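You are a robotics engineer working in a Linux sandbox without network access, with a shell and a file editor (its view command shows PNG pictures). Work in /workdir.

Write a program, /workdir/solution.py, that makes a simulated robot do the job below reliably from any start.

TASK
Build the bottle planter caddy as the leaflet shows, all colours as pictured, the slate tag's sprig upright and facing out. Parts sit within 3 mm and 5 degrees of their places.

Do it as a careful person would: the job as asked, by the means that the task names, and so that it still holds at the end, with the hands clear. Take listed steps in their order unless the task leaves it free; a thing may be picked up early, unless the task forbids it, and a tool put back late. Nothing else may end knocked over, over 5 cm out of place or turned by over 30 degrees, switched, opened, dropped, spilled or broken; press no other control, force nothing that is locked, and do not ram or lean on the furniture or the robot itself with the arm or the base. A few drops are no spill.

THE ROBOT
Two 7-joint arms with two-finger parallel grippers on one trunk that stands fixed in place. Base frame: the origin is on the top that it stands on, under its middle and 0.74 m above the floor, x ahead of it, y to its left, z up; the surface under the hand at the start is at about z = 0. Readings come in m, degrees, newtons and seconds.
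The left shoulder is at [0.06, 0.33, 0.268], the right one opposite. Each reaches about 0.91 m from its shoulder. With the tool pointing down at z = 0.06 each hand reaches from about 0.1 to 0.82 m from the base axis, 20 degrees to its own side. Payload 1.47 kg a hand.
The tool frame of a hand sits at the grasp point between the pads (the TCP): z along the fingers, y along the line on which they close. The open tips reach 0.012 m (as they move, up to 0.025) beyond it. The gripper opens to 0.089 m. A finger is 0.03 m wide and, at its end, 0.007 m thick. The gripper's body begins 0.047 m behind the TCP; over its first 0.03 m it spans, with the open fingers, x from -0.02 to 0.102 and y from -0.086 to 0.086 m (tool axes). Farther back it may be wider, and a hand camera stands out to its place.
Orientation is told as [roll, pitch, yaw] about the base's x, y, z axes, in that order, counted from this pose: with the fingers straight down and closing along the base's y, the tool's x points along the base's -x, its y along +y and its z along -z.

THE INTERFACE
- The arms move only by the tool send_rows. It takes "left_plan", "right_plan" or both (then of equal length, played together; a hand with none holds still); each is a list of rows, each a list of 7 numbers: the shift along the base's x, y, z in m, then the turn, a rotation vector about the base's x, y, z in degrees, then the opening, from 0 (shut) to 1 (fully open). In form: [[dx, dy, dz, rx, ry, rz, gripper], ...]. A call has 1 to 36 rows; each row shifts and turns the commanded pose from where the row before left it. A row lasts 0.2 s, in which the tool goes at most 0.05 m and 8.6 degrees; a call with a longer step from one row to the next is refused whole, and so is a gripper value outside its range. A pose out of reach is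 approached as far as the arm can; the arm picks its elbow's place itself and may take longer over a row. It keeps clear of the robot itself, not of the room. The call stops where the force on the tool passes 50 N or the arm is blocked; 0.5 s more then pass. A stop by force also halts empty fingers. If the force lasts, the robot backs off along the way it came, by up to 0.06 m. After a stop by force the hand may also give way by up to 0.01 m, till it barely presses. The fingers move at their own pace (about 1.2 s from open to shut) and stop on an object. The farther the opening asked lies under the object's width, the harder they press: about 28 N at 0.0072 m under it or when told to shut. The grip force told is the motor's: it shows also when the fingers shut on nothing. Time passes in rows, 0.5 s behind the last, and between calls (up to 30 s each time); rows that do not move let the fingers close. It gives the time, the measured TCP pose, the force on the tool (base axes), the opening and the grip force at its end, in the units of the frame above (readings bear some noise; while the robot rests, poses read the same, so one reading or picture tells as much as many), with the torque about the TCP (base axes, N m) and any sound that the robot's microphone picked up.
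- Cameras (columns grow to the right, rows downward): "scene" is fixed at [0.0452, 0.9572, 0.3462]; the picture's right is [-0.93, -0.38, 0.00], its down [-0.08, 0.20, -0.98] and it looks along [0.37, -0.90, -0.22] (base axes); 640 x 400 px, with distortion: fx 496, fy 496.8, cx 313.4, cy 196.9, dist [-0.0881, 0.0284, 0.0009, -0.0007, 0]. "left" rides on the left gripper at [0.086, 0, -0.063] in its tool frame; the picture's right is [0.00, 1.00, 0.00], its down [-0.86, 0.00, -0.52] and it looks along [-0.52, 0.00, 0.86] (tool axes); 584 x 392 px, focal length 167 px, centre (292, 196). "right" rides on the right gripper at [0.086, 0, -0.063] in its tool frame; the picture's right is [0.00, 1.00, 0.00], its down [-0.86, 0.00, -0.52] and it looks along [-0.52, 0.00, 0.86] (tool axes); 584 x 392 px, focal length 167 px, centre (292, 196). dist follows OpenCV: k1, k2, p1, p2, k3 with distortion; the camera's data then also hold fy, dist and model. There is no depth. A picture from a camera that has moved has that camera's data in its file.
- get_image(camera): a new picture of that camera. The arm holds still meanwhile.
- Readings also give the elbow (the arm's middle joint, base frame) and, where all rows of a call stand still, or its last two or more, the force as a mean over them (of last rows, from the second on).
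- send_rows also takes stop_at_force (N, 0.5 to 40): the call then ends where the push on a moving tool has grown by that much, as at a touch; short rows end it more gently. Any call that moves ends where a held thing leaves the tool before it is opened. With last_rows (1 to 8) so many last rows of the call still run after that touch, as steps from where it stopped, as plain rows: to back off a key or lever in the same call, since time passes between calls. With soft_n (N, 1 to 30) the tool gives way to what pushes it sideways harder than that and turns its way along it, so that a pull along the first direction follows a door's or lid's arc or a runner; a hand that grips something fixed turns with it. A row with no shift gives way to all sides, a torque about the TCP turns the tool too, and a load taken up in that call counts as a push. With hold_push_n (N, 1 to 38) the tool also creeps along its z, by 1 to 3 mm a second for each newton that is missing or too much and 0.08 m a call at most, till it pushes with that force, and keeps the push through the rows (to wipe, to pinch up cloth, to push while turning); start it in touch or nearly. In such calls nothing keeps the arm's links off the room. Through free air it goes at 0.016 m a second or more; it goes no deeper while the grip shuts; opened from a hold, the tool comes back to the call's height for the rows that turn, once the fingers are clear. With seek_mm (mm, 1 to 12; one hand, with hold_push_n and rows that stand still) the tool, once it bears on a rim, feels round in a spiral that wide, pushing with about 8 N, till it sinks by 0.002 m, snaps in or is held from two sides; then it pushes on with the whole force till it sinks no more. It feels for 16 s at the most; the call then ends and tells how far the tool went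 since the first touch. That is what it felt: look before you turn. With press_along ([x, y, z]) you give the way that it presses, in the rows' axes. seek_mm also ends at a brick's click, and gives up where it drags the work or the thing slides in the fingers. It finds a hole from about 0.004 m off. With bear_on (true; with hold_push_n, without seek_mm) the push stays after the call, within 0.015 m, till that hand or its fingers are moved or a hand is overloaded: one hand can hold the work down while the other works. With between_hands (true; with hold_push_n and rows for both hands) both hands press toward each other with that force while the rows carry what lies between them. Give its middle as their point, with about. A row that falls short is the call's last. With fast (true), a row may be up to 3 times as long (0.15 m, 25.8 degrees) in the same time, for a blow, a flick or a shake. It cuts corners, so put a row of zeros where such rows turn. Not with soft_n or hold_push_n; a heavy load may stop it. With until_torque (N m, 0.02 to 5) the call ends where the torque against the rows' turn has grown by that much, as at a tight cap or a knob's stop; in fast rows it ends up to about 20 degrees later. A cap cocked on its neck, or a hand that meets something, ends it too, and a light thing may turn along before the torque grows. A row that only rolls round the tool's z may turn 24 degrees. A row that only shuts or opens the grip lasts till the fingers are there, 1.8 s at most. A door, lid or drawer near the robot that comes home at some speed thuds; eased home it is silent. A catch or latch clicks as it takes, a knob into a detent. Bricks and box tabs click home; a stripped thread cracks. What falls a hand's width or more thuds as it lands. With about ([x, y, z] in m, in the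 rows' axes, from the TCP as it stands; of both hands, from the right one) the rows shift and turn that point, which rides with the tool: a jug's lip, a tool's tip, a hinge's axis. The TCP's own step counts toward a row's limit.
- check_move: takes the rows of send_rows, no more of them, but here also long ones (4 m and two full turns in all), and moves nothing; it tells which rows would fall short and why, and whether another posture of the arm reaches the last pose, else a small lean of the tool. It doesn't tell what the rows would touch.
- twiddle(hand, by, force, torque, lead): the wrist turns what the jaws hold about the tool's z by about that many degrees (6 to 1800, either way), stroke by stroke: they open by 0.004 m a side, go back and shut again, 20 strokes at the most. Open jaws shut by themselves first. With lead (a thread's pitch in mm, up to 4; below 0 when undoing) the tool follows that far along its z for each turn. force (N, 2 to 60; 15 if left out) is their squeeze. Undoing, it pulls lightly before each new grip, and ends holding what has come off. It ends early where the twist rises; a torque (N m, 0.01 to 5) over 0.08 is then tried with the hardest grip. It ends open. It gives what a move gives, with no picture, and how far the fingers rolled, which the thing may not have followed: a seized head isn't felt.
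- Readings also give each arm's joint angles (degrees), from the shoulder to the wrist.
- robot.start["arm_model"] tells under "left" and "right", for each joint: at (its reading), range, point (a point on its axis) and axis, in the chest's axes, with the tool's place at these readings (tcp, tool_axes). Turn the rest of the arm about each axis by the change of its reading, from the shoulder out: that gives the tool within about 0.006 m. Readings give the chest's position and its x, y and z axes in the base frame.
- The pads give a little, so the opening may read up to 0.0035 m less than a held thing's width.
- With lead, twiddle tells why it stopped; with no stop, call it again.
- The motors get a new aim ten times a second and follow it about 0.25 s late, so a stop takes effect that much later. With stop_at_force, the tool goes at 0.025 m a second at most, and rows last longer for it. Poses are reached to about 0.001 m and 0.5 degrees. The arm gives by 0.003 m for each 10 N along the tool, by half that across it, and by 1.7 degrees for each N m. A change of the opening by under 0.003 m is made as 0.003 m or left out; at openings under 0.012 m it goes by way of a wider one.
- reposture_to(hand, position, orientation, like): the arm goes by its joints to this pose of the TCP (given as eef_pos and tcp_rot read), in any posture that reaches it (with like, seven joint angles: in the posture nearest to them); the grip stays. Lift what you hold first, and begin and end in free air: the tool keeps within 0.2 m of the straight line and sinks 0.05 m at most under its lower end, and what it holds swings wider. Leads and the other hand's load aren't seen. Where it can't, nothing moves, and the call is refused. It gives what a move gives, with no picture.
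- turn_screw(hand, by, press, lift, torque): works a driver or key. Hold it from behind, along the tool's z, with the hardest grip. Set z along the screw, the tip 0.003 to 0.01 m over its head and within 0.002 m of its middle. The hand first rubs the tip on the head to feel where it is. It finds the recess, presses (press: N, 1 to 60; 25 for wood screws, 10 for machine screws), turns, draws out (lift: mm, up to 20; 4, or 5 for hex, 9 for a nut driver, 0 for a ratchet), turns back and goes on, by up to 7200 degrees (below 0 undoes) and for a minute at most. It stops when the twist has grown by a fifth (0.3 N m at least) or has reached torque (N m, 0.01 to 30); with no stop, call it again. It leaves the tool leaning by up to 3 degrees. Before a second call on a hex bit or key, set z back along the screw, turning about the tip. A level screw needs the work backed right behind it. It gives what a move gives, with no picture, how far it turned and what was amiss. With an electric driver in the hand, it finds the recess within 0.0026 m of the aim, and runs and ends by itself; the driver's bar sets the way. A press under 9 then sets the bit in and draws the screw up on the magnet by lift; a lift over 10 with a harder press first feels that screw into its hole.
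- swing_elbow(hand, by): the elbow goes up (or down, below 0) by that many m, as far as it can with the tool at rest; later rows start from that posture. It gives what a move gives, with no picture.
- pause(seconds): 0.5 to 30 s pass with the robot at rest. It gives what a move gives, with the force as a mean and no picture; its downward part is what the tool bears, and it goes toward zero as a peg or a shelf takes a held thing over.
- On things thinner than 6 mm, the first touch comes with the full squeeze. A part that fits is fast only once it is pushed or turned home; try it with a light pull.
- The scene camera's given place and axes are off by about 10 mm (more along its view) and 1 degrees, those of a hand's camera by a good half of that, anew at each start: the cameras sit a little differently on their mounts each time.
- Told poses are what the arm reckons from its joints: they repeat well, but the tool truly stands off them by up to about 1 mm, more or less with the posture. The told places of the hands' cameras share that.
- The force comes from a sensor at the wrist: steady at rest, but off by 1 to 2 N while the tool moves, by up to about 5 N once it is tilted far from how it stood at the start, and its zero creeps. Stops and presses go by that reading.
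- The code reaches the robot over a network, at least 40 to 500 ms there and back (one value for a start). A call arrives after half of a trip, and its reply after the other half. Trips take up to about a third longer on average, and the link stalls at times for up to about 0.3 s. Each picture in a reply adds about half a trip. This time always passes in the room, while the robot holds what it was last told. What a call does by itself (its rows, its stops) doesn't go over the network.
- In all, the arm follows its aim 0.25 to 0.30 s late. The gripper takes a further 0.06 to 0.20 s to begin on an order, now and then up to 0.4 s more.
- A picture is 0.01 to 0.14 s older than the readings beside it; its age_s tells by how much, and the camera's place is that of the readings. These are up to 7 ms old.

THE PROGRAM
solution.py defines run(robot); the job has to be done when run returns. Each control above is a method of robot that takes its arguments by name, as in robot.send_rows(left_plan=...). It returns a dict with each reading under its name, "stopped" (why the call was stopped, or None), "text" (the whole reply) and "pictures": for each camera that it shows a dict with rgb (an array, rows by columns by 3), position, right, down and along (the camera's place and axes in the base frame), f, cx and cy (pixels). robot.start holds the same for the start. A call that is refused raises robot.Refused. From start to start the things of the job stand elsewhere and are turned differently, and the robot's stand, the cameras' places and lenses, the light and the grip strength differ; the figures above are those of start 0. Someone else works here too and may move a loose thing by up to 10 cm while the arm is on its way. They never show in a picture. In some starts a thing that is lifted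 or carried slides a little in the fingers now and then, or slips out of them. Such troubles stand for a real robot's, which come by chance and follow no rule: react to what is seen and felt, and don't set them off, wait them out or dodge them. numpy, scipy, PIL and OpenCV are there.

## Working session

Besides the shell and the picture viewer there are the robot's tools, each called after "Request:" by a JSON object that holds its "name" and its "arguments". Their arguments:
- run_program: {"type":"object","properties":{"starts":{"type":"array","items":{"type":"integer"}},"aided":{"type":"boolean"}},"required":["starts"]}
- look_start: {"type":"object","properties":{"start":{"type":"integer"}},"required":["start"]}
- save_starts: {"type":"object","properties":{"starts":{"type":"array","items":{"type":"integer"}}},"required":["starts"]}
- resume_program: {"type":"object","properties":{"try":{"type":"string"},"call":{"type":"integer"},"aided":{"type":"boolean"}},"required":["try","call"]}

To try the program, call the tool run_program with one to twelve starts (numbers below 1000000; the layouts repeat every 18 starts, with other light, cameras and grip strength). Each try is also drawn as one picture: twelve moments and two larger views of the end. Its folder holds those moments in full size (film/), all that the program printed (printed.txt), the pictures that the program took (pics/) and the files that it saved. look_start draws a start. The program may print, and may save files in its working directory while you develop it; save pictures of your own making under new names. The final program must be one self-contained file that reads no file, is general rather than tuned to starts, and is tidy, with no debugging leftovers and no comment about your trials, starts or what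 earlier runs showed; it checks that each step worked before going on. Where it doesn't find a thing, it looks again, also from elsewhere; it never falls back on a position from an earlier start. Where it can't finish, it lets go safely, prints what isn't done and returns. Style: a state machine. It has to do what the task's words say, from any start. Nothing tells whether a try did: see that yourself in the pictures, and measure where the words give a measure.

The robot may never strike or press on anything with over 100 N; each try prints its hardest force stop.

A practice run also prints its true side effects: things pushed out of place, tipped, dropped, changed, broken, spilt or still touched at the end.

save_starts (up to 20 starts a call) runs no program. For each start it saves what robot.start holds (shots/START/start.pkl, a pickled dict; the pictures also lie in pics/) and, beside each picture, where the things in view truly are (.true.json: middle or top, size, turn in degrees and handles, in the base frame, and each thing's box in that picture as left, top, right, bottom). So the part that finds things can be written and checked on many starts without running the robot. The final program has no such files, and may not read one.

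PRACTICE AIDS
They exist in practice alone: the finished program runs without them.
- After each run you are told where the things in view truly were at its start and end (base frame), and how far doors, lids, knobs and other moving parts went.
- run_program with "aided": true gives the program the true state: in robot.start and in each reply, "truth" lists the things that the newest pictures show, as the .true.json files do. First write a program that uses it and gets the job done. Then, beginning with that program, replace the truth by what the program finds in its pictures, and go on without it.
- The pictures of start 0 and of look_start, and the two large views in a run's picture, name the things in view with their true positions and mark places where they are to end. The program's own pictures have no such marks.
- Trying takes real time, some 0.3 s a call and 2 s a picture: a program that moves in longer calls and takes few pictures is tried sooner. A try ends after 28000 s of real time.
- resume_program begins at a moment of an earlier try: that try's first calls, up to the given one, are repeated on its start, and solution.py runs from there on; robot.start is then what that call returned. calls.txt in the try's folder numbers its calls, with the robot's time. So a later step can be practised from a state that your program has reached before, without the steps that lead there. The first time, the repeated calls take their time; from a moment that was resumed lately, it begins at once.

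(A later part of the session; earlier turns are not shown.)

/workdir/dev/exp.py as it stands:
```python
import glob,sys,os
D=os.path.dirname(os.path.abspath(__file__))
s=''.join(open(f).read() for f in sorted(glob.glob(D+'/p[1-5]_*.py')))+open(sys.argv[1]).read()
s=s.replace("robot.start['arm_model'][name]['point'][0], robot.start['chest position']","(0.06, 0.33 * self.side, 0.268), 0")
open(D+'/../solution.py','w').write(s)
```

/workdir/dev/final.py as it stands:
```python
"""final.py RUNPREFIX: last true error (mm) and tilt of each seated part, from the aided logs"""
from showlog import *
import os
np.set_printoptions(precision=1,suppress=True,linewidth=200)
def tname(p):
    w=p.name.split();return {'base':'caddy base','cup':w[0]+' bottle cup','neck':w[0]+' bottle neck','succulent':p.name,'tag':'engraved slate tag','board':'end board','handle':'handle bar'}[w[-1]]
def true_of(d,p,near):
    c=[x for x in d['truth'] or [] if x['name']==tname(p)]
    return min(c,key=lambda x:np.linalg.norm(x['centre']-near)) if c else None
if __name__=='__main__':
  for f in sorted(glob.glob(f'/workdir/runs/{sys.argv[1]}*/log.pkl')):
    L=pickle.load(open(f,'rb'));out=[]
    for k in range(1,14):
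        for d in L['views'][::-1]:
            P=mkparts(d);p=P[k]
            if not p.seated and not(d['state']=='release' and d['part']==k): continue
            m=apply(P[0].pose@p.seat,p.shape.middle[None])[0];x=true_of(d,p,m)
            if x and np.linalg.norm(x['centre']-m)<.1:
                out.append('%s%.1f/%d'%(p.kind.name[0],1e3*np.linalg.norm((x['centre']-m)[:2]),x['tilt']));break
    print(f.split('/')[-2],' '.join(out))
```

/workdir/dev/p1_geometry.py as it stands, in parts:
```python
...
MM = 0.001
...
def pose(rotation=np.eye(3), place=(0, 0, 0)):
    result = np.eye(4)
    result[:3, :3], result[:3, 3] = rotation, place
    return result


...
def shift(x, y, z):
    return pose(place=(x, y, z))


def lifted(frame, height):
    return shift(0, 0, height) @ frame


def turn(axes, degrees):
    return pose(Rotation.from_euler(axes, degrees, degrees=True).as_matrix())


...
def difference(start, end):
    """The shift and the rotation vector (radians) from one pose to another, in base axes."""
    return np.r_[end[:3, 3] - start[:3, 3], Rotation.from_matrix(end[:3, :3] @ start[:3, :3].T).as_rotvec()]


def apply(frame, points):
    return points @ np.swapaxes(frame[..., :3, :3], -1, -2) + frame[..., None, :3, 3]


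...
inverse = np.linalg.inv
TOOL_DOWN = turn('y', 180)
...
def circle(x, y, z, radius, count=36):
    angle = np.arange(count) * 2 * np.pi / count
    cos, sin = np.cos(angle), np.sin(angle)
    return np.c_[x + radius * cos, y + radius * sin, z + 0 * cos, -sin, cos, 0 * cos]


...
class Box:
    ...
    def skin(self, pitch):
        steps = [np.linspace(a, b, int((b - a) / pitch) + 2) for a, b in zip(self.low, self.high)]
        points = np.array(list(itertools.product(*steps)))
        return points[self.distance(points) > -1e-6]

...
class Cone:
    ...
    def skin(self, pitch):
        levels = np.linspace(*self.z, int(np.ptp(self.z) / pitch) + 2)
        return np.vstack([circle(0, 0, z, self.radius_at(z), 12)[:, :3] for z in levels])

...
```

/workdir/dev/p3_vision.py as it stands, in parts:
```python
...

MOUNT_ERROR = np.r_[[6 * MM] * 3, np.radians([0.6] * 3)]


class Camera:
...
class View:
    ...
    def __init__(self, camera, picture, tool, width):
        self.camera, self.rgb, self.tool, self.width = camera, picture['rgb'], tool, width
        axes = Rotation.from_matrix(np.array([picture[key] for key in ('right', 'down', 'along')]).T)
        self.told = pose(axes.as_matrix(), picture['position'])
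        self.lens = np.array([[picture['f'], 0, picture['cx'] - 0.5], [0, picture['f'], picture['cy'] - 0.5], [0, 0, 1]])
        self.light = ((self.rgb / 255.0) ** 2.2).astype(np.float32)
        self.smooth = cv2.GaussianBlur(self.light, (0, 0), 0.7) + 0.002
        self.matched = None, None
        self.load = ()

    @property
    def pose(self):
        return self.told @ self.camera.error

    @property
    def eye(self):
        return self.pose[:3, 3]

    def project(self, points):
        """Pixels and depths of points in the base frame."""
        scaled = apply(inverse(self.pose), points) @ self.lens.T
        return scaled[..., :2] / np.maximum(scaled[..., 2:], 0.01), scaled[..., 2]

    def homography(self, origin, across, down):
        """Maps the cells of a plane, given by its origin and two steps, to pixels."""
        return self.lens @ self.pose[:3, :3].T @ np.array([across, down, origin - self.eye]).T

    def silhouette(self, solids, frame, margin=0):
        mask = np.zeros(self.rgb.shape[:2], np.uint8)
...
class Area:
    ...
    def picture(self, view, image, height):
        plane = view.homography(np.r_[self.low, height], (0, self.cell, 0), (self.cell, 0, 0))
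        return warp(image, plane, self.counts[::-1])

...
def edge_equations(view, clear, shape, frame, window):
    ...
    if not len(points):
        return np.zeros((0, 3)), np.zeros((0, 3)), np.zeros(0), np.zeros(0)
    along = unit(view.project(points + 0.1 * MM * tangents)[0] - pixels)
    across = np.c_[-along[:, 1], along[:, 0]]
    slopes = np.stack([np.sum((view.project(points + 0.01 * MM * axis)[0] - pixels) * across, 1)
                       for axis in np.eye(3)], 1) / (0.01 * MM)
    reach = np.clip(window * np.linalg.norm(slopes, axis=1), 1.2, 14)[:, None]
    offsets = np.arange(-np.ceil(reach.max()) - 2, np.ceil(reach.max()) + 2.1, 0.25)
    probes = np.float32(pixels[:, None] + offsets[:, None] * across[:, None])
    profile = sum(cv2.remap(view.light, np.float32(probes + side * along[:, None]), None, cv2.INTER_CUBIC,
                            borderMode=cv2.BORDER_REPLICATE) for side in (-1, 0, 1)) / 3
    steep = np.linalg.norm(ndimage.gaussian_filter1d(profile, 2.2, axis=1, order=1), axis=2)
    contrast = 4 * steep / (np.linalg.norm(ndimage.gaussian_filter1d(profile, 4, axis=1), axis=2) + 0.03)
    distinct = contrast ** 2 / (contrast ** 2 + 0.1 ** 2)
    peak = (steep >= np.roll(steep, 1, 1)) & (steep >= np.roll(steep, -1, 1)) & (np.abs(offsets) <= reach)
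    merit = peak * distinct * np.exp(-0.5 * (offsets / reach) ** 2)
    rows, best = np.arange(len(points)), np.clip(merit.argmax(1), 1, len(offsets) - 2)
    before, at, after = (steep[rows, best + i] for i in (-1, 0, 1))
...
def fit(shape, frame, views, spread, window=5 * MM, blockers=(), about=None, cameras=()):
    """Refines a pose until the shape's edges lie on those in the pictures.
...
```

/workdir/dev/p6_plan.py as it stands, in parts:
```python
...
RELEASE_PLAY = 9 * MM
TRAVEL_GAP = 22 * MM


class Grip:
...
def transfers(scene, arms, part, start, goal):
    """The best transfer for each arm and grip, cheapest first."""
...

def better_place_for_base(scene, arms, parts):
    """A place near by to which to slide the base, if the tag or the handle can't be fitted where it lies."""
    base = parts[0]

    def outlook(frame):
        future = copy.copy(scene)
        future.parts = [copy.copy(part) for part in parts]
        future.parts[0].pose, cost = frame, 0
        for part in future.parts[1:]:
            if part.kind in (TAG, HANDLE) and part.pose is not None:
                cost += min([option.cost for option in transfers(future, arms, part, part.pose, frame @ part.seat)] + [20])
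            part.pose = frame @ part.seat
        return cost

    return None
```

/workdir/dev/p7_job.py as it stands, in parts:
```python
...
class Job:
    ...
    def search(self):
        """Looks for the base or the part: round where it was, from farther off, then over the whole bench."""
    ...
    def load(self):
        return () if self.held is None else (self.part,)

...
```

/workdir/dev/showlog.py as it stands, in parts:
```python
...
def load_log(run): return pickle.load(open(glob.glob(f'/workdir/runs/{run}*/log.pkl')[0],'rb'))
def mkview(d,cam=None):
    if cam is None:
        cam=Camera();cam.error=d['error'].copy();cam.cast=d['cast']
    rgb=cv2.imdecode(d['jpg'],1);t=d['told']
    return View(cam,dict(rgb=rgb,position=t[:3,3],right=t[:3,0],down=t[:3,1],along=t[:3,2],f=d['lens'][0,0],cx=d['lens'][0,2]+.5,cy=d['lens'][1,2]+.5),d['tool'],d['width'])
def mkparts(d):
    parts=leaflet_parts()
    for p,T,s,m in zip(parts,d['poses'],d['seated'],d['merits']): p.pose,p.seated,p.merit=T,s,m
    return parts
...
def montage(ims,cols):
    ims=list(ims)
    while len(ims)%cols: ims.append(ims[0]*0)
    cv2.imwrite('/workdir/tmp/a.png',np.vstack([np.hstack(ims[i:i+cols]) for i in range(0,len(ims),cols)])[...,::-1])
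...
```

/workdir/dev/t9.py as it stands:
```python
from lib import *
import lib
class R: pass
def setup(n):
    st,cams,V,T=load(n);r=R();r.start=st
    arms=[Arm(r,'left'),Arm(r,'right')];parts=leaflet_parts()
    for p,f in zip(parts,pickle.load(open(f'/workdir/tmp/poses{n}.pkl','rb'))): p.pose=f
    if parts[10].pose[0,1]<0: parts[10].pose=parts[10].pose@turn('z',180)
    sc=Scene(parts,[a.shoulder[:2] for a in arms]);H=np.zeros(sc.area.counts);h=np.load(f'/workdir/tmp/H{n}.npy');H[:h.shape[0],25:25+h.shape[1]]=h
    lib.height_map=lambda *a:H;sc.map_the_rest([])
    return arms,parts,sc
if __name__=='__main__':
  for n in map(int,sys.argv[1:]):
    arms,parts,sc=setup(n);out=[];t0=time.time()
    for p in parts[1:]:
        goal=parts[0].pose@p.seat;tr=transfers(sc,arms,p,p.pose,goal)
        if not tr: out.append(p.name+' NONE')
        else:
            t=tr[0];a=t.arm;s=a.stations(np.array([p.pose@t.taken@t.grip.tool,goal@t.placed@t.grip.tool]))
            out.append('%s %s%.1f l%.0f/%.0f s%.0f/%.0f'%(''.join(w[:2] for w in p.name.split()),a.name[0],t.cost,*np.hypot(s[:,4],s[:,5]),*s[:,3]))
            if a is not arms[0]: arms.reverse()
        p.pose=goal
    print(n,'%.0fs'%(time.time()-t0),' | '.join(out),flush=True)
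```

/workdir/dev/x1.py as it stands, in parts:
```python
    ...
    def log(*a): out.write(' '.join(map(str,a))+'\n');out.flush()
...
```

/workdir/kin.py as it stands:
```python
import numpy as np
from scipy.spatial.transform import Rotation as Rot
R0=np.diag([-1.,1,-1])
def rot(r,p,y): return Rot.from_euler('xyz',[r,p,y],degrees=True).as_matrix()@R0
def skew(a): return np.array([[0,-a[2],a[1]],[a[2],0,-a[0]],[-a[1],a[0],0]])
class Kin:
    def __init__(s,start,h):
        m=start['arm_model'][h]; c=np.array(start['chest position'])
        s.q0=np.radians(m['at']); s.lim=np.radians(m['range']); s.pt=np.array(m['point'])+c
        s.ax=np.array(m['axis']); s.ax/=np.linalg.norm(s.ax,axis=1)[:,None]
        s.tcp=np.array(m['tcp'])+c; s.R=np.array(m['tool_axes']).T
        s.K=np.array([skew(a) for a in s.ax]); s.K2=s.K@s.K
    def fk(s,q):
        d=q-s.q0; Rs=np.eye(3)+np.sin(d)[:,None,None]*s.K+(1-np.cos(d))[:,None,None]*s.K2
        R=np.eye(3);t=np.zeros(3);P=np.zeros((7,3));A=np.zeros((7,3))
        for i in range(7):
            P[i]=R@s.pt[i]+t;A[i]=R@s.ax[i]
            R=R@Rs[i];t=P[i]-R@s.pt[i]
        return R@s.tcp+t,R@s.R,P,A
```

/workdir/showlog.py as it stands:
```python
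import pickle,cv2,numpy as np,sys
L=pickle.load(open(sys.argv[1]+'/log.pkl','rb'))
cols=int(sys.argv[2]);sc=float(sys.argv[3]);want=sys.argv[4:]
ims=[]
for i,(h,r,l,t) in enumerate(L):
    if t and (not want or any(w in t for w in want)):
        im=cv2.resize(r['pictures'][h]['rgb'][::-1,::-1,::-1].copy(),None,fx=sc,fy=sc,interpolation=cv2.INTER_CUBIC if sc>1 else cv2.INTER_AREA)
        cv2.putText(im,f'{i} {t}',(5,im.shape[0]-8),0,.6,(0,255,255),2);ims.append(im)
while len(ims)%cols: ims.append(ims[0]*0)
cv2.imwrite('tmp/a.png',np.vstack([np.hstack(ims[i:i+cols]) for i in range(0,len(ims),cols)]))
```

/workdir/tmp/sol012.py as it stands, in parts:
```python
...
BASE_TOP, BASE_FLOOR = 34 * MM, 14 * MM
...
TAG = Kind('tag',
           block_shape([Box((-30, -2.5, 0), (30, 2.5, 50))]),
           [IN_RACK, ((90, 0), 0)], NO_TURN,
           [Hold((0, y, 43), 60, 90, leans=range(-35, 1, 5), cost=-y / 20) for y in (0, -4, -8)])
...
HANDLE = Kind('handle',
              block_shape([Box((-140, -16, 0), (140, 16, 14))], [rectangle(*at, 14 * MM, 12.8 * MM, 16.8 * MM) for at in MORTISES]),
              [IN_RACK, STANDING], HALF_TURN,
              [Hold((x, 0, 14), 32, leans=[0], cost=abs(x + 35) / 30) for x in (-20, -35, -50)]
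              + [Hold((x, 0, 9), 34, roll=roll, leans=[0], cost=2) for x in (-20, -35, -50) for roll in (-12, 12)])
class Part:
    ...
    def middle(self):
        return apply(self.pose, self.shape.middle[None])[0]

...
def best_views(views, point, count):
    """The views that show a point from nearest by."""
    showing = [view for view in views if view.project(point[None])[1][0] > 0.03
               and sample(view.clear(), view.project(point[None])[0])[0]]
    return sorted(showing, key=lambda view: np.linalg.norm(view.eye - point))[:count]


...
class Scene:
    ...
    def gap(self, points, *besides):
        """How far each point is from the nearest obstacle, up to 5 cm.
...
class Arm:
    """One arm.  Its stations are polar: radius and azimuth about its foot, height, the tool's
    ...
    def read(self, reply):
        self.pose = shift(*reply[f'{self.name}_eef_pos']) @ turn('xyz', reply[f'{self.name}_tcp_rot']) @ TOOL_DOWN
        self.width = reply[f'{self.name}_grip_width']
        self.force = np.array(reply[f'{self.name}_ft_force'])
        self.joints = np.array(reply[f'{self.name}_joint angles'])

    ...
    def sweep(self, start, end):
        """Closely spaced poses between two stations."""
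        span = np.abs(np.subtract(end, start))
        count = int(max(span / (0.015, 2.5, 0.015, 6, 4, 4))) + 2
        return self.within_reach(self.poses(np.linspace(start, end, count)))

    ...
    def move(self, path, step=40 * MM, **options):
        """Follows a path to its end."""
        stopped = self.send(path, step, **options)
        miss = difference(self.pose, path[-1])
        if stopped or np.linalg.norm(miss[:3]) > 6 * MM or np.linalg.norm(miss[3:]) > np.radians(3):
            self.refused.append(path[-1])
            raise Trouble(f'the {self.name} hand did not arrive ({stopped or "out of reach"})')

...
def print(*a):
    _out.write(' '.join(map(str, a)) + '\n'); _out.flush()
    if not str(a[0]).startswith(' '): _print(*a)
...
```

```bash
cd /workdir/dev; cat > x2.py <<'E'
import time
np.set_printoptions(precision=1,suppress=True,linewidth=200)
def run(robot):
    arm=Arm(robot,'left');R=Arm(robot,'right')
    def st(tag,a,r=None): print(tag,'t',None if r is None else r['t'],a.pose[:3,3]*1e3,np.int32(a.joints),None if r is None else np.round(r[a.name+'_elbow'],2))
    def go(a,*s): a.move(a.sweep(a.station,np.array(s,float)));st('go',a)
    def rep(a,like):
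        rot=Rotation.from_matrix((a.pose@TOOL_DOWN)[:3,:3]).as_euler('xyz',degrees=True)
        t=time.time();r=robot.reposture_to(hand=a.name,position=a.pose[:3,3].tolist(),orientation=rot.tolist(),like=list(map(float,like)));a.read(r);st('rep %.1fs'%(time.time()-t),a,r);return r
    def upright(a):
        s=a.station;j=a.joints
        return [-s[1],j[1],0,j[3],0,j[5],a.side*(s[3]-180)]
    st('start',arm);st('start',R)
    go(R,.29,-85,.38,180,0,0);r=rep(R,upright(R));print(r['text'][-300:]);go(R,.42,-85,.38,180,0,0)
    go(arm,.42,60,.33,180,0,0);rep(arm,upright(arm))
    go(arm,.42,-50,.33,180,0,0);go(arm,.55,-50,.33,180,0,0)
    t=time.time();r=robot.swing_elbow(hand='left',by=.3);arm.read(r);st('swing %.1f'%(time.time()-t),arm,r);print(r['text'][-200:])
    rep(arm,upright(arm))
    go(arm,.42,-50,.33,180,0,0);go(arm,.42,60,.33,180,0,0)
    j=arm.joints.copy();rep(arm,(j+upright(arm))/2);rep(arm,upright(arm))
    go(arm,.35,0,.33,100,25,0);rep(arm,upright(arm))
    go(arm,.35,0,.33,100,0,25);rep(arm,upright(arm))
    go(arm,.35,0,.33,20,0,0);rep(arm,upright(arm))
    go(arm,.35,0,.33,340,0,0);rep(arm,upright(arm))
E
python3 exp.py x2.py
```

```text
(no output)
```

Request:
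{"name": "run_program", "arguments": {"starts": [0], "aided": true}}

```text
start 0: the program ran to its end; ended at 65 s after 23 calls; force stops 0; side effects: none; picture: runs/015_start0/film.png
truly, at the start (base frame, m): caddy base middle [0.314, 0.068, 0.017], turned 83.0 degrees; green bottle cup middle [0.458, 0.424, 0.035], turned -175.0 degrees; green bottle neck middle [0.528, 0.295, 0.04], turned -98.0 degrees; green succulent middle [0.582, -0.26, 0.031], turned -115.0 degrees; amber bottle cup middle [0.463, 0.197, 0.035], turned 173.0 degrees; amber bottle neck middle [0.211, 0.331, 0.04], turned -123.0 degrees; purple succulent middle [0.198, -0.203, 0.031], turned -116.0 degrees; blue bottle cup middle [0.122, 0.239, 0.035], turned -94.0 degrees; blue bottle neck middle [0.344, 0.406, 0.04], turned -176.0 degrees; yellow succulent middle [0.383, -0.163, 0.031], turned -94.0 degrees; end board middle [0.365, -0.3, 0.115], turned 0.0 degrees; end board middle [0.435, -0.3, 0.115], turned 0.0 degrees; handle bar middle [0.465, -0.032, 0.019], turned -81.0 degrees; engraved slate tag middle [0.295, -0.3, 0.037], turned -90.0 degrees; red lantern pane middle [0.442, -0.408, 0.071], turned -90.0 degrees; green lantern pane middle [0.392, -0.408, 0.071], turned -90.0 degrees
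truly, at the end (base frame, m): caddy base middle [0.314, 0.068, 0.017], turned 83.0 degrees; green bottle cup middle [0.458, 0.424, 0.035], turned -175.0 degrees; green bottle neck middle [0.528, 0.295, 0.04], turned -98.0 degrees; green succulent middle [0.582, -0.26, 0.031], turned -115.0 degrees; amber bottle cup middle [0.463, 0.197, 0.035], turned 173.0 degrees; amber bottle neck middle [0.211, 0.331, 0.04], turned -123.0 degrees; purple succulent middle [0.198, -0.203, 0.031], turned -116.0 degrees; blue bottle cup middle [0.122, 0.239, 0.035], turned -94.0 degrees; blue bottle neck middle [0.344, 0.406, 0.04], turned -176.0 degrees; yellow succulent middle [0.383, -0.163, 0.031], turned -94.0 degrees; end board middle [0.365, -0.3, 0.115], turned 0.0 degrees; end board middle [0.435, -0.3, 0.115], turned 0.0 degrees; handle bar middle [0.465, -0.032, 0.019], turned -81.0 degrees; engraved slate tag middle [0.295, -0.3, 0.037], turned -90.0 degrees; bottle neck rack middle [0.357, 0.332, 0.017], turned -90.0 degrees; grooved post middle [0.393, -0.82, 0.075], turned -90.0 degrees
start t None [381.9  87.5 306.4] [  44  -14   -6  119   -1   75 -141] None
start t None [ 425.1 -263.   267.2] [  75  -37  -51  129  -28   77 -143] None
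go t None [  85.  -619.1  381.3] [-31 -45 -31 121 -21  98  27] None
rep 1.6s t 10.5 [  85.4 -619.5  381.4] [  8 -68 -38 117 -41 118  55] [-0.2 -0.4  0.4]
]
right_wrist_torque: [-0.01, 0.01, 0.0]
right_grip_width: 0.0888
right_gripper_force: 0.1
right_joint angles: [8.4, -68.9, -38.1, 117.9, -41.2, 118.5, 55.4]
right_elbow: [-0.191, -0.4002, 0.412]
chest position: [0.0001, -0.0001, 0.268]
chest axes: [[1.0, 0.0, 0.0], [0.0, 1.0, 0.0], [0.0, 0.0, 1.0]]
go t None [  95.7 -748.6  380.3] [ 23 -60 -55  97 -51 114  44] None
go t None [269.8 692.7 331.1] [-19 -14 -35 111  -8  80   7] None
rep 1.7s t 21.2 [270.6 692.4 330.6] [-57 -11  -2 112   0  79   0] [0.1 0.3 0.6]
go t None [329.2   8.7 330.9] [ -6 -18  48 111  13  81 -11] None
go t None [414.4 -92.  329.8] [  6  23  57  80 -19  86  12] None
swing 0.6 t 28.9 [413.7 -91.1 330.1] [ 11  20  48  81 -14  85   9] [0.2 0.3 0.5]
 angles: [22.9, -60.2, -55.2, 98.3, -51.7, 114.6, 44.4]
right_elbow: [-0.1441, -0.4631, 0.4399]
chest position: [0.0001, -0.0001, 0.268]
chest axes: [[1.0, 0.0, 0.0], [0.0, 1.0, 0.0], [0.0, 0.0, 1.0]]
rep 0.9s t 30.6 [413.5 -91.3 330.7] [45 14  5 81  0 83  0] [0.1 0.2 0.5]
go t None [329.3   9.  328.8] [ 44 -11   5 113   1  78  -1] None
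go t None [270.7 693.5 331.4] [ -7 -17 -44 111 -12  80  11] None
rep 1.4s t 38.2 [271.2 693.8 331.4] [-33 -12 -23 112  -5  79   4] [0.  0.3 0.6]
rep 1.8s t 39.6 [271.6 693.8 331.2] [-57 -11  -2 112   0  79   0] [0.1 0.3 0.6]
go t None [409.5 329.9 329.6] [-15 -25  25 124 -14  81 -70] None
rep 1.2s t 45.5 [409.6 330.1 329.5] [ -7 -23  19 124 -17  82 -67] [-0.   0.3  0.6]
go t None [410.2 329.9 330.1] [-10  -3  10 102   0 105 -80] None
rep 0.7s t 48.4 [410.  330.1 330.5] [-10  -3  10 102   0 105 -80] [0.1 0.3 0.6]
go t None [410.2 330.2 330.1] [  -1  -24    0  124    0   81 -160] None
rep 0.9s t 52.3 [410.2 330.3 329.6] [  -1  -24    0  124    0   81 -160] [-0.   0.3  0.6]
go t None [410.  330.2 330.1] [-67 -43  46 122  29  90 130] None
rep 2.0s t 64.6 [409.7 330.7 329.5] [-22 -26  17 124   7  81 152] [-0.   0.3  0.6]
```

```bash
cd /workdir; python3 - <<'E'
from kin import *
import pickle
s=pickle.load(open('shots/0/start.pkl','rb'));K=Kin(s,'left')
np.set_printoptions(precision=1,suppress=True)
for a,b in [([-67,-43,46,122,29,90,130],[-22,-26,17,124,7,81,152]),([-7,-17,-44,111,-12,80,11],[-57,-11,-2,112,0,79,0]),([-7,-17,-44,111,-12,80,11],[-33,-12,-23,112,-5,79,4]),([11,20,48,81,-14,85,9],[45,14,5,81,0,83,0])]:
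    a,b=np.radians(a),np.radians(b);pa,pb,pm=K.fk(a),K.fk(b),K.fk((a+b)/2)
    print((pm[0]-(pa[0]+pb[0])/2)*1e3,np.degrees(Rot.from_matrix(pm[1]@pa[1].T).magnitude()))
E
cd dev; python3 - <<'E'
from t9 import *
from showlog import montage
ims=[]
for n in (6,16,12):
    ims.append(cv2.imread(glob.glob(f'/workdir/shots/{n}/pics/*scene.png')[0])[...,::-1])
    st,cams,V,T=load(n);P=pickle.load(open(f'/workdir/tmp/poses{n}.pkl','rb'))
    v=best_views(V,P[0][:3,3],1)[0];ims.append(cv2.resize(v.rgb,(640,400)))
montage(ims,2)
E
```

```text
[-8.8 -1.1 18.1] 1.8134596034986972
[-1.5 -2.5 10.9] 0.6346226676561281
[-0.5 -0.9  4. ] 0.5371200009912407
[ -1.5  -1.5 -11.7] 0.8150265127250568
```

View /workdir/tmp/a.png

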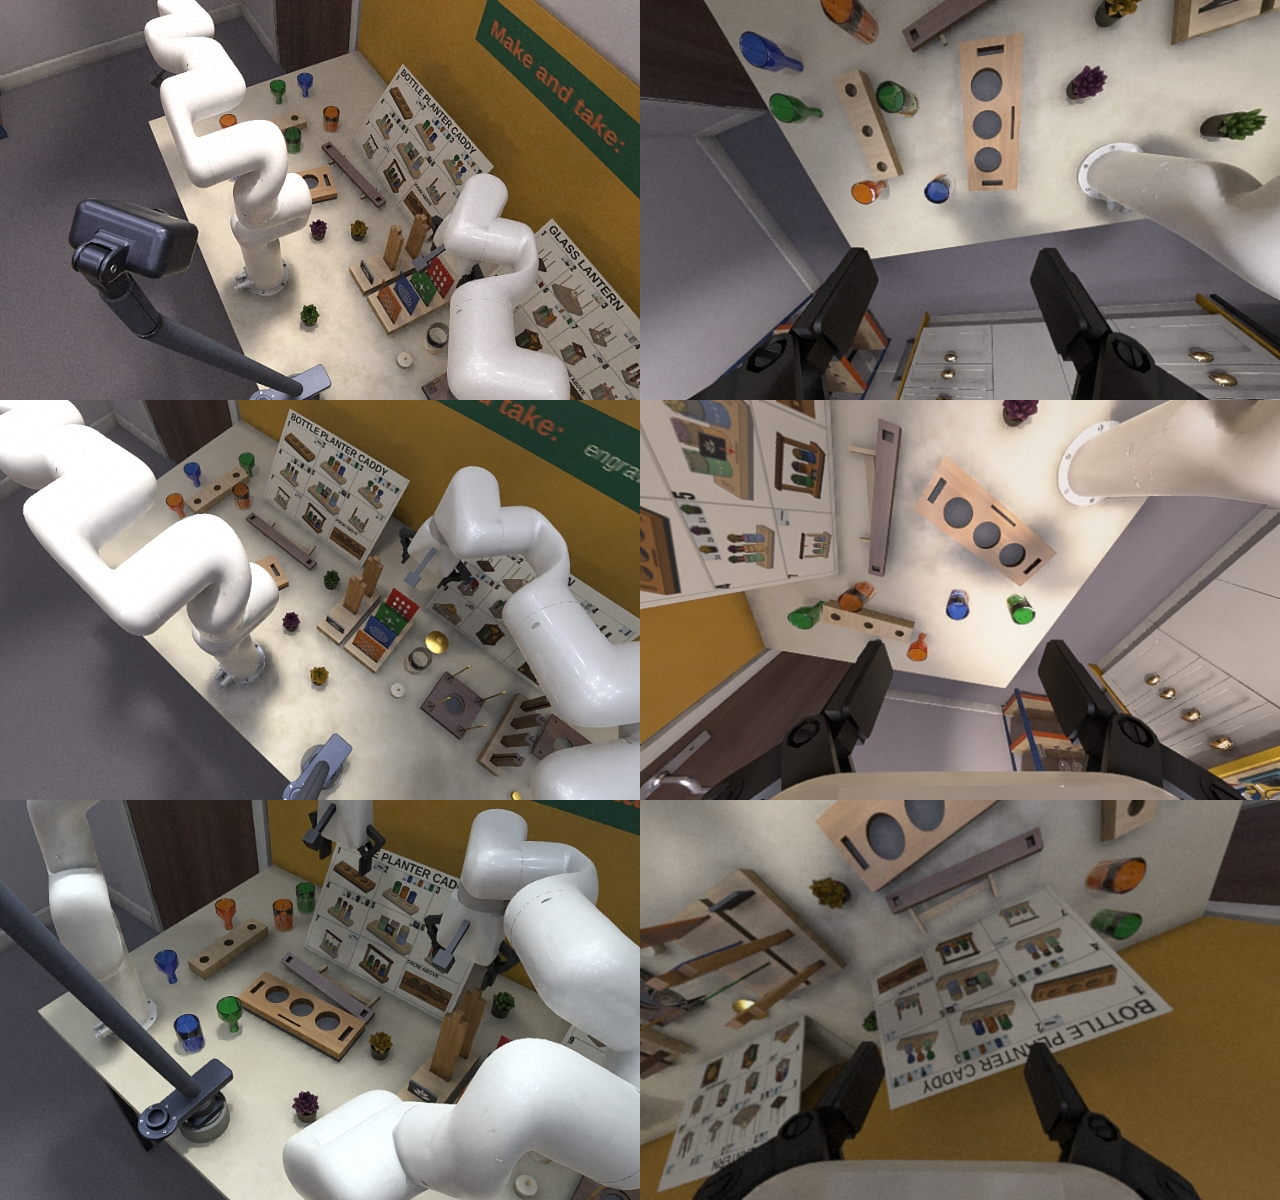

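```bash
cd /workdir/runs; python3 - <<'E'
import re,glob,numpy as np
np.set_printoptions(precision=1,suppress=True,linewidth=200)
rows=[]
for f in sorted(glob.glob('012_*/log.txt')):
    prev={};seq=[]
    for l in open(f):
        m=re.search(r'#(\d+) t\d+ (\w) n(\d+) d\[([^]]*)\] r\[([^]]*)\] g(\d+) (F\S+ )?-> p\[([^]]*)\].*j\[([^]]*)\] (.*)',l)
        if not m: continue
        d,p=[np.array(m.group(i).split(),float) for i in (4,8)];h=m.group(2)
        if h in prev:
            pp,pd,pn,ps=prev[h]
            rows.append((f[:11],int(m.group(1)),int(m.group(3)),bool(m.group(7)),bool(m.group(10)),d,p-pp,pd,pn))
        prev[h]=(p,d,int(m.group(3)),m.group(10))
small=[r for r in rows if r[2]==1 and .2<np.linalg.norm(r[5][:2])<3 and abs(r[5][2])<5 and not r[4]]
for lo,hi in((.2,.5),(.5,.8),(.8,1.2),(1.2,2),(2,3)):
    s=[r for r in small if lo<=np.linalg.norm(r[5][:2])<hi]
    g=[r[6][:2]@r[5][:2]/(r[5][:2]@r[5][:2]) for r in s];e=[np.linalg.norm((r[6]-r[5])[:2]) for r in s]
    print(lo,hi,len(s),'gain',np.percentile(g,[10,25,50,75,90]),'err',np.percentile(e,[25,50,75,90]))
for name,sel in(('vertical guarded',lambda r:r[3] and not r[4] and r[5][2]<-10),('vertical guarded stop',lambda r:r[3] and r[4] and r[5][2]<-10),('vertical free',lambda r:not r[3] and abs(r[5][2])>10 and np.linalg.norm(r[5][:2])<3),('long',lambda r:np.linalg.norm(r[5][:2])>30)):
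    s=[r for r in rows if sel(r)];print(name,len(s),np.percentile([np.linalg.norm((r[6]-r[5])[:2]) for r in s],[25,50,75,90,99]))
for r in [r for r in rows if r[0]=='012_start11'][330:362]: print(r[1],r[2],r[3],r[4],r[5],r[6],r[6]-r[5])
E
```

```text
0.2 0.5 185 gain [-0.3  0.2  1.   2.2  3. ] err [0.3 0.4 0.7 0.9]
0.5 0.8 302 gain [0.3 1.  1.5 2.  2.2] err [0.4 0.6 0.8 0.9]
0.8 1.2 183 gain [0.9 1.2 1.5 1.7 1.9] err [0.4 0.6 0.8 0.9]
1.2 2 56 gain [0.6 0.9 1.  1.3 1.5] err [0.4 0.6 0.8 1. ]
2 3 30 gain [0.8 0.9 1.  1.1 1.2] err [0.3 0.4 0.6 0.8]
vertical guarded 153 [0.4 0.5 0.7 0.9 1.2]
vertical guarded stop 227 [0.4 0.6 0.9 1.3 2.4]
vertical free 573 [0.4 0.5 0.8 1.1 2. ]
long 494 [0.4 0.6 0.8 1.1 1.7]
487 21 True True [ -0.5   0.1 -30.2] [-0.6  0.4  0.1] [-0.1  0.3 30.3]
489 1 False False [0.  0.  1.7] [-1.5  0.3  1.8] [-1.5  0.3  0.1]
491 2 False False [ 3.9  0.5 -3.3] [ 3.6  1.2 -3.5] [-0.3  0.7 -0.2]
492 1 False False [ 0.3 -0.7  0.2] [-0.1 -1.2  0.2] [-0.4 -0.5  0. ]
493 1 False False [ 0.4  0.5 -0. ] [1.1 0.7 0. ] [0.7 0.2 0. ]
494 1 False False [-0.7 -0.2 -0. ] [-0.9 -0.1  0. ] [-0.2  0.1  0. ]
495 19 True True [  0.2  -0.1 -28. ] [ -0.6  -0.3 -18.4] [-0.8 -0.2  9.6]
496 7 True True [ 0.8  0.2 -9.6] [ 0.4 -0.4  0.1] [-0.4 -0.6  9.7]
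498 5 False False [ 0.   0.  22.3] [ 0.7  0.2 22.3] [0.7 0.2 0. ]
500 2 False False [-1.5 -3.1 -4. ] [-1.7 -2.9 -3.7] [-0.2  0.2  0.3]
501 1 False False [ 0.2 -0.2 -0.3] [-0.1 -0.1  0. ] [-0.3  0.1  0.3]
502 1 False False [ 0.3 -0.1 -0.3] [ 0.5 -0.1 -0.5] [ 0.2  0.  -0.2]
503 19 True True [ -0.2  -0.  -27.8] [ -0.3   0.2 -18.2] [-0.1  0.2  9.6]
504 7 True True [ 0.1 -0.2 -9.6] [ 0.4 -0.2  0. ] [0.3 0.  9.6]
506 5 False False [ 0.   0.  22.4] [-0.6  0.2 22.4] [-0.6  0.2  0. ]
508 2 False False [ 0.2  4.3 -4.6] [ 0.6  3.4 -4.2] [ 0.4 -0.9  0.4]
509 1 False False [-0.4  0.9 -0.4] [-0.2  2.  -1.3] [ 0.2  1.1 -0.9]
510 1 False False [-0.2 -1.1  0.9] [ 0.1 -1.7  1.3] [ 0.3 -0.6  0.4]
511 1 False False [-0.3  0.6 -0.4] [-1.   0.6 -1.3] [-0.7 -0.  -0.9]
512 19 True True [  0.7   0.  -27.1] [  0.2   0.4 -17.1] [-0.5  0.4 10. ]
513 7 True True [  0.5  -0.4 -10. ] [ 0.1 -0.3  0. ] [-0.4  0.1 10. ]
515 5 False False [ 0.  0. 22.] [-0.2  0.1 22.1] [-0.2  0.1  0.1]
517 2 False False [ 3.  -2.5 -4.4] [ 2.1 -2.1 -4.4] [-0.9  0.4 -0. ]
518 1 False False [ 0.9 -0.4 -0. ] [ 0.3 -0.3 -0.4] [-0.6  0.1 -0.4]
519 1 False False [ 0.6 -0.1  0.4] [ 0.7 -0.4 -0.1] [ 0.1 -0.3 -0.5]
520 1 False False [-0.1  0.3  0.5] [-0.6  0.2  0.1] [-0.5 -0.1 -0.4]
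521 19 True True [  0.5   0.1 -27.6] [  0.2   0.3 -17.1] [-0.3  0.2 10.5]
522 8 True True [  0.3  -0.2 -10.5] [ 1.2 -0.4 -0.1] [ 0.9 -0.2 10.4]
524 5 False False [ 0.   0.  21.6] [ 0.5  0.8 21.9] [0.5 0.8 0.3]
526 2 False False [-5.5 -1.6 -4.2] [-4.8 -1.8 -3.1] [ 0.7 -0.2  1.1]
527 1 False False [-0.7  0.2 -1.1] [-0.3 -0.3 -0.5] [ 0.4 -0.5  0.6]
528 1 False False [-0.4  0.5 -0.6] [-0.6  0.7  0. ] [-0.2  0.2  0.6]
```

```bash
cd /workdir/dev; python3 - <<'E'
import re
s=open('p3_vision.py').read()
s=s.replace('''MOUNT_ERROR = np.r_[[6 * MM] * 3, np.radians([0.6] * 3)]
''','''MOUNT_ERROR = np.r_[[6 * MM] * 3, np.radians([0.6] * 3)]
LINEAR_LIGHT = np.float32((np.arange(256) / 255) ** 2.2)
''')
s=s.replace('''        self.light = ((self.rgb / 255.0) ** 2.2).astype(np.float32)
        self.smooth = cv2.GaussianBlur(self.light, (0, 0), 0.7) + 0.002
''','')
s=s.replace('''    @property
    def pose(self):
        return self.told''','''    @property
    def light(self):
        return cv2.LUT(self.rgb, LINEAR_LIGHT)

    @property
    def smooth(self):
        return cv2.GaussianBlur(self.light, (0, 0), 0.7) + np.float32(0.002)

    @property
    def pose(self):
        return self.told''')
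s=s.replace('''    probes = np.float32(pixels[:, None] + offsets[:, None] * across[:, None])
    profile = sum(cv2.remap(view.light, np.float32(probes''','''    probes, light = pixels[:, None] + offsets[:, None] * across[:, None], view.light
    profile = sum(cv2.remap(light, np.float32(probes''')
s=s.replace("self.camera, self.rgb, self.tool, self.width = camera, picture['rgb'], tool, width","self.camera, self.rgb, self.tool, self.width = camera, np.uint8(picture['rgb']), tool, width")
open('p3_vision.py','w').write(s)
E
cat > t13.py <<'E'
from final import *
import collections,time
def anchored(part,view,gripped,spread,slides):
    tool=view.tool
    tries=[fit(part.shape,lifted(tool@gripped,-s),[view],spread,3*MM,about=tool) for s in slides]
    k=int(np.argmax([np.nan_to_num(t[1])-4*s for t,s in zip(tries,slides)]))
    return tries[k],slides[k],[t[1] for t in tries]
for run in sys.argv[1:]:
    L=load_log('012_start'+run+'/');V=L['views'];gripped=None;n=0
    for i,d in enumerate(V):
        if d['held'] is None: continue
        P=mkparts(d);p=P[d['part']];v=mkview(d)
        if d['state']=='grip':
            f,s=fit(p.shape,v.tool@d['held'],[v],(2,.4,.7,.3,1.5,.3),4*MM,about=v.tool);gripped=inverse(v.tool)@f;n=0
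            m=apply(f,p.shape.middle[None])[0];x=true_of(d,p,m);e0=(x['centre']-m) if x else np.zeros(3);continue
        n+=1
        if n>3: continue
        t0=time.time();(f,s),sl,al=anchored(p,v,gripped,(1,.3,2,.3,4 if p.kind is HANDLE else 1,.3),np.arange(0,19,3)*MM)
        m=apply(f,p.shape.middle[None])[0];x=true_of(d,p,m);m0=apply(v.tool@gripped,p.shape.middle[None])[0]
        if x and (n==1 or np.abs(x['centre']-m)[2]>.002): print(run,i,p.name[:14].ljust(14),'e0',e0@v.tool[:3,:3]*1e3,'true shift',(x['centre']-m0)*1e3,'err',(x['centre']-m)@v.tool[:3,:3]*1e3,round(sl*1e3),np.int32(np.nan_to_num(al)*100),'%.1fs'%(time.time()-t0))
E
python3 t13.py 11 14 2 | cut -c1-160
```

```text
Traceback (most recent call last):
  File "/workdir/dev/t13.py", line 9, in <module>
    L=load_log('012_start'+run+'/');V=L['views'];gripped=None;n=0
  File "/workdir/dev/showlog.py", line 4, in load_log
    def load_log(run): return pickle.load(open(glob.glob(f'/workdir/runs/{run}*/log.pkl')[0],'rb'))
                                               ~~~~~~~~~~~~~~~~~~~~~~~~~~~~~~~~~~~~~~~~~~^^^
IndexError: list index out of range
```

```bash
cd /workdir/dev; sed -i "s#def load_log(run): .*#def load_log(run): return pickle.load(open((glob.glob(f'/workdir/runs/{run}/log.pkl')+glob.glob(f'/workdir/runs/{run}*/log.pkl'))[0],'rb'))#" showlog.py; sed -i "s#run+'/')#run)#" t13.py; python3 t13.py 11 14 2 | cut -c1-160
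```

```text
11 41 green cup      e0 [ 0.9 -0.2 -1. ] true shift [-0.6  0.6  0.5] err [ 0.8  0.3 -0.4] 0 [76 72 36 37 41 33 44] 0.1s
11 47 amber cup      e0 [-0.2 -0.  -0.5] true shift [-0.1 -0.4  0.3] err [ 0.4 -0.2 -0.6] 0 [85 85 42 42 30 35 37] 0.1s
11 53 blue cup       e0 [-0.  -0.2 -0.9] true shift [ 0.4 -1.4  1.2] err [ 0.4 -0.5 -1.7] 0 [75 74 42 36 33 31 30] 0.1s
11 63 green neck     e0 [ 0.5 -0.9 -1. ] true shift [1.7 0.1 0.6] err [ 1.2 -1.2 -1.9] 0 [87 85 29 28 23 26 26] 0.1s
11 69 amber neck     e0 [-0.5  0.2 -1. ] true shift [0.6 0.2 1.3] err [ 0.2 -1.  -0.8] 0 [82 39 37 23 33 34 27] 0.1s
11 75 blue neck      e0 [-0.  -1.8 -1.2] true shift [ 1.  -0.9  1.4] err [ 0.9 -0.7 -1.8] 0 [79 76 39 33 33 40 37] 0.1s
11 81 green succulen e0 [ 0.1 -1.   0. ] true shift [ 0.4 -0.3 -0.4] err [ 0.1 -0.2  1. ] 0 [50 46 43 45 45 41 31] 0.1s
11 83 green succulen e0 [ 0.1 -1.   0. ] true shift [ 0.2  0.5 -0.1] err [ -0.9  -0.2 -16.9] 18 [49 49 40 42 45 52 58] 0.1s
11 87 purple succule e0 [-0.5 -1.4  0.5] true shift [ 0.7  1.1 -1.1] err [-0.7 -1.  -0.1] 0 [53 47 51 42 54 55 43] 0.1s
11 89 purple succule e0 [-0.5 -1.4  0.5] true shift [ 0.8  0.3 -1.2] err [-0.5 -0.7 -4.4] 6 [54 52 58 42 56 55 46] 0.1s
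11 97 yellow succule e0 [-0.4  0.2 -0.3] true shift [-0.1  0.3  0.1] err [0.3 0.2 0.1] 0 [53 44 43 37 42 43 27] 0.1s
11 99 yellow succule e0 [-0.4  0.2 -0.3] true shift [-0.   0.5  0.4] err [ 0.4  0.3 -9. ] 9 [35 41 43 47 45 39 48] 0.1s
11 103 slate tag      e0 [-0.9  0.2  1.3] true shift [ 0.9  0.1 -0.9] err [-0.   0.2 -1. ] 3 [71 90 53 35 47 33 46] 0.1s
11 115 left end board e0 [-0.2 -0.5 -0.9] true shift [-0.7 -0.9 -2.2] err [ 0.8  0.  -0.9] 3 [80 85 85 70 68 67 58] 0.1s
11 199 right end boar e0 [ 0.6 -0.2 -0.1] true shift [ 0.9  0.3 -0.3] err [ 1.2 -0.1 -0.1] 0 [93 93 87 91 86 84 85] 0.1s
11 205 handle         e0 [-0.1 -0.5  2. ] true shift [ 1.1  0.2 -1.3] err [-0.1 -0.9 -1.4] 3 [78 91 89 82 52 47 42] 0.1s
11 206 handle         e0 [-0.1 -0.5  2. ] true shift [ 0.9  0.3 -1.7] err [-0.3 -0.6 -2. ] 3 [74 91 85 81 61 53 35] 0.1s
11 207 handle         e0 [-0.1 -0.5  2. ] true shift [ 0.8  0.1 -2.1] err [-0.1 -1.1 -2.1] 6 [76 74 89 60 56 47 40] 0.1s
14 45 green cup      e0 [-0.2  0.1 -0.1] true shift [ 0.2 -0.  -0.2] err [0.4 0.3 0.4] 3 [74 78 32 36 31 35 41] 0.1s
14 51 amber cup      e0 [ 0.8  0.1 -0.3] true shift [ 1.4 -0.7 -0.3] err [ 1.3 -1.2 -0.7] 0 [63 51 27 26 26 31 27] 0.1s
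14 61 blue cup       e0 [ 0.6 -0.1 -0.1] true shift [ 0.3  0.3 -0.4] err [-0.1 -0.5  0.3] 0 [70 70 34 33 29 30 33] 0.1s
14 67 green neck     e0 [ 0.3 -0.4 -0.2] true shift [-0.3 -0.3  0.3] err [ 0.9  0.3 -0.6] 0 [68 57 31 25 27 25 25] 0.1s
14 73 amber neck     e0 [-0.5 -0.5 -0.2] true shift [0.6 0.3 0.8] err [ 0.4 -0.4 -1. ] 3 [84 89 58 45 50 24 27] 0.1s
14 79 blue neck      e0 [ 0.2 -0.7 -0.4] true shift [ 0.6 -0.2  0.6] err [ 0.6 -0.9 -0.7] 0 [64 32 25 24 26 24 24] 0.1s
14 85 green succulen e0 [0.4 0.1 0.4] true shift [-0.2  0.5 -0.5] err [-0.8 -0.1  0.6] 0 [43 34 40 23 33 30 20] 0.1s
14 87 green succulen e0 [0.4 0.1 0.4] true shift [ 0.2 -0.4 -0.4] err [  0.8  -0.  -18.8] 18 [34 38 42 39 42 42 52] 0.1s
14 91 purple succule e0 [ 0.5 -0.4  0.6] true shift [-0.4 -0.1 -0.6] err [-0.2 -0.1  1.1] 0 [54 41 45 28 26 21 23] 0.1s
14 97 yellow succule e0 [ 0.6 -0.1  0.7] true shift [ 0.2  0.5 -1.1] err [ 0.3 -0.1  0.9] 0 [44 44 35 38 40 38 25] 0.1s
14 99 yellow succule e0 [ 0.6 -0.1  0.7] true shift [ 0.1  0.5 -1.1] err [  1.6  -0.2 -13. ] 15 [43 36 39 43 49 57 53] 0.1s
2 41 green cup      e0 [-0.3  0.3  1. ] true shift [ 0.   0.1 -1.6] err [-0.   0.1  1.1] 0 [77 77 52 39 41 39 37] 0.1s
2 47 amber cup      e0 [ 1.3 -0.4  0.7] true shift [ 0.6  1.6 -0.3] err [0.7 0.7 0.8] 0 [81 80 37 25 22 23 34] 0.1s
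2 53 blue cup       e0 [ 2.1 -0.7  0.9] true shift [-0.1 -0.7 -2.3] err [1.2 0.2 0.7] 3 [82 85 33 24 28 27 28] 0.1s
2 59 green neck     e0 [ 1.1 -0.6  1.4] true shift [ 0.9 -0.1 -1.3] err [ 0.5 -0.4  1.4] 0 [77 77 34 43 27 27 21] 0.1s
2 65 amber neck     e0 [ 0.  -2.   1.4] true shift [-0.3 -1.3 -1.4] err [1.4 0.7 1.4] 0 [65 65 27 25 23 32 27] 0.1s
2 71 blue neck      e0 [ 0.1 -1.7  1.4] true shift [-0.3 -0.8 -1.7] err [0.3 0.5 1.3] 0 [75 73 45 36 32 31 26] 0.1s
2 77 green succulen e0 [-0.9  1.3  1.8] true shift [ 0.7  0.2 -2. ] err [0.1 0.7 2.6] 0 [49 46 39 31 40 38 35] 0.1s
2 79 green succulen e0 [-0.9  1.3  1.8] true shift [ 0.6  0.3 -1.6] err [ -0.    0.3 -16.8] 18 [38 42 44 40 46 47 52] 0.1s
2 83 purple succule e0 [0.1 0.5 1.3] true shift [-0.2  0.1 -1.7] err [-0.1 -0.2  1.5] 0 [42 42 34 39 40 43 27] 0.1s
2 84 purple succule e0 [0.1 0.5 1.3] true shift [ 0.9 -0.2 -1.6] err [-0.   0.7  2.1] 0 [47 47 35 37 39 39 32] 0.1s
2 85 purple succule e0 [0.1 0.5 1.3] true shift [ 0.7 -0.2 -1.7] err [ -0.3   0.8 -17.1] 18 [39 41 32 33 41 42 52] 0.1s
2 89 yellow succule e0 [-0.8  0.9  1.9] true shift [-0.3 -0.8 -1.8] err [-0.7  0.1  3. ] 0 [52 47 45 40 50 51 33] 0.1s
2 90 yellow succule e0 [-0.8  0.9  1.9] true shift [-0.2 -0.5 -1.7] err [-0.6  0.   2.4] 0 [46 37 35 33 35 32 37] 0.1s
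2 95 slate tag      e0 [0.8 0.8 0.9] true shift [-1.3  0.3 -1.3] err [ 1.5  0.1 -0. ] 3 [77 80 42 35 33 30 41] 0.1s
2 106 left end board e0 [-0.  1. 11.] true shift [  1.3  -0.6 -12. ] err [0.8 0.4 0.3] 12 [80 83 81 89 92 87 86] 0.1s
2 108 left end board e0 [ 0.1  1.  11. ] true shift [-0.1  0.4 17.3] err [ -0.8  -0.4 -21.7] 3 [71 75 74 69 71 67 67] 0.1s
2 112 right end boar e0 [0.2 0.  2.1] true shift [ 0.7 -0.6 -1.9] err [0.8 0.7 0.4] 0 [92 92 86 90 83 81 81] 0.1s
2 118 handle         e0 [ 0.1 -0.4  1.9] true shift [-0.8 -1.2 -2.1] err [1.  0.6 1.1] 0 [82 71 67 56 41 21 17] 0.1s
```

```bash
cd /workdir/dev; python3 - <<'E'
s=open('p6_plan.py').read()
i=s.index('def better_place_for_base')
s=s[:i]+'''def better_place_for_base(scene, arms, parts):
    """A place near by to which to slide the base, if the tag or the handle can hardly be fitted where it lies."""
    base = parts[0]

    def outlook(frame):
        future = copy.copy(scene)
        future.parts = [copy.copy(part) for part in parts]
        future.parts[0].pose, costs = frame, [0]
        for part in future.parts[1:]:
            if part.kind in (TAG, HANDLE) and part.pose is not None:
                costs.append(min([option.cost for option in transfers(future, arms, part, part.pose, frame @ part.seat)] + [30]))
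            part.pose = frame @ part.seat
        return sum(costs)

    present = outlook(base.pose)
    if present < AWKWARD:
        return None
    upper = base.shape.skin[base.shape.skin[:, 2] > BASE_FLOOR]
    places = [base.pose @ shift(x, y, 0) @ turn('z', yaw)
              for x, y in [(0, 0), *circle(0, 0, 0, 40 * MM, 8)[:, :2]] for yaw in (0, -20, 20)]
    outlooks = [outlook(frame) if scene.gap(apply(frame, upper), base).min() > 10 * MM else np.inf for frame in places]
    return places[np.argmin(outlooks)] if min(outlooks) < present - 2 else None

'''
s=s.replace("TRAVEL_GAP = 22 * MM\n","TRAVEL_GAP = 22 * MM\nAWKWARD = 8\n")
open('p6_plan.py','w').write(s)
E
cat > t14.py <<'E'
from t9 import *
src=open('p6_plan.py').read();src=src[src.index('def better_place_for_base'):]
src=src.replace("    if present < AWKWARD:","    print('present',round(present,1))\n    if present < 6:").replace("    return places[np","    print(np.round(outlooks,1).reshape(-1,3).T)\n    return places[np")
exec(src)
for n in map(int,sys.argv[1:]):
    arms,parts,sc=setup(n);t0=time.time();print(n,end=' ');f=better_place_for_base(sc,arms,parts)
    if f is not None: print('   ->',difference(parts[0].pose,f)*([1e3]*3+[57.3]*3),'%.0fs'%(time.time()-t0),flush=True)
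E
(python3 t14.py 0 1 2 3 4 5 6 7 8 > ../tmp/o1.txt &) ; python3 t14.py 9 10 11 12 13 14 15 16 17 > ../tmp/o2.txt; sleep 5; cat ../tmp/o1.txt ../tmp/o2.txt
```

```text
0 present 3.5
1 present 3.8
2 present 8.8
[[ 8.8 10.5  8.8 11.7  9.3  inf  9.4  8.8  9.5]
 [10.6  9.2  inf  inf  inf 11.   inf 10.7  9.7]
 [10.4 10.6  8.8  inf  9.2  inf  inf 10.6 10.6]]
3 present 7.7
[[ 7.7  7.6 10.2 11.5 10.2  7.2  7.2 14.9 17.7]
 [ inf  7.8  inf  inf  inf  inf  inf  inf  inf]
 [ 7.4  inf  inf  inf  inf  7.9  inf 15.1  7.2]]
4 present 5.3
5 present 6.5
[[6.5 5.7 6.6 inf 8.3 8.1 inf inf inf]
 [inf 8.3 inf inf inf inf inf inf inf]
 [5.7 inf inf inf inf inf inf inf inf]]
6 present 13.2
[[13.2  inf  inf  inf  inf 17.7 20.8 11.5 13.3]
 [ inf  inf  inf  inf  inf  inf 25.6 24.9 17.8]
 [11.6  inf  inf 10.4 11.2 12.9 12.  11.7 13. ]]
   -> [ 8.13 39.17  0.01  0.01 -0.01 20.  ] 8s
9 present 6.3
[[6.3 5.5 inf inf inf 7.6 inf inf inf]
 [inf inf inf inf inf inf inf inf inf]
 [inf inf inf inf inf inf inf inf inf]]
10 present 5.3
11 present 4.5
12 present 32.8
[[32.8  inf  inf  inf  inf 32.8  6.2  inf  inf]
 [ inf  inf  inf  inf  inf  9.7  5.5  5.5  7.5]
 [ inf  inf  inf  inf  inf  inf  inf  inf  inf]]
   -> [-30.8   25.52   0.07  -0.04   0.   -20.  ] 4s
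13 present 6.2
[[6.2 5.8 inf inf inf 6.5 7.  inf 6.3]
 [inf inf inf inf inf inf inf inf inf]
 [6.2 5.7 7.3 inf inf 6.6 6.7 6.5 6. ]]
14 present 8.2
[[8.2 8.8 inf inf inf 8.3 inf inf inf]
 [inf inf inf inf inf inf inf inf inf]
 [inf inf inf inf inf inf inf inf inf]]
15 present 4.1
16 present 9.2
[[ 9.2  inf  inf  6.8  inf 30.1 30.1 30.2  6.6]
 [30.1  8.8  7.4  8.2  inf  inf 30.1 30.1 30.1]
 [ 7.4  6.2 34.8  6.5  6.7  9.6 30.2  7.9  6.6]]
   -> [ 37.45 -14.05  -0.04   0.01  -0.02  20.  ] 11s
17 present 3.2
```

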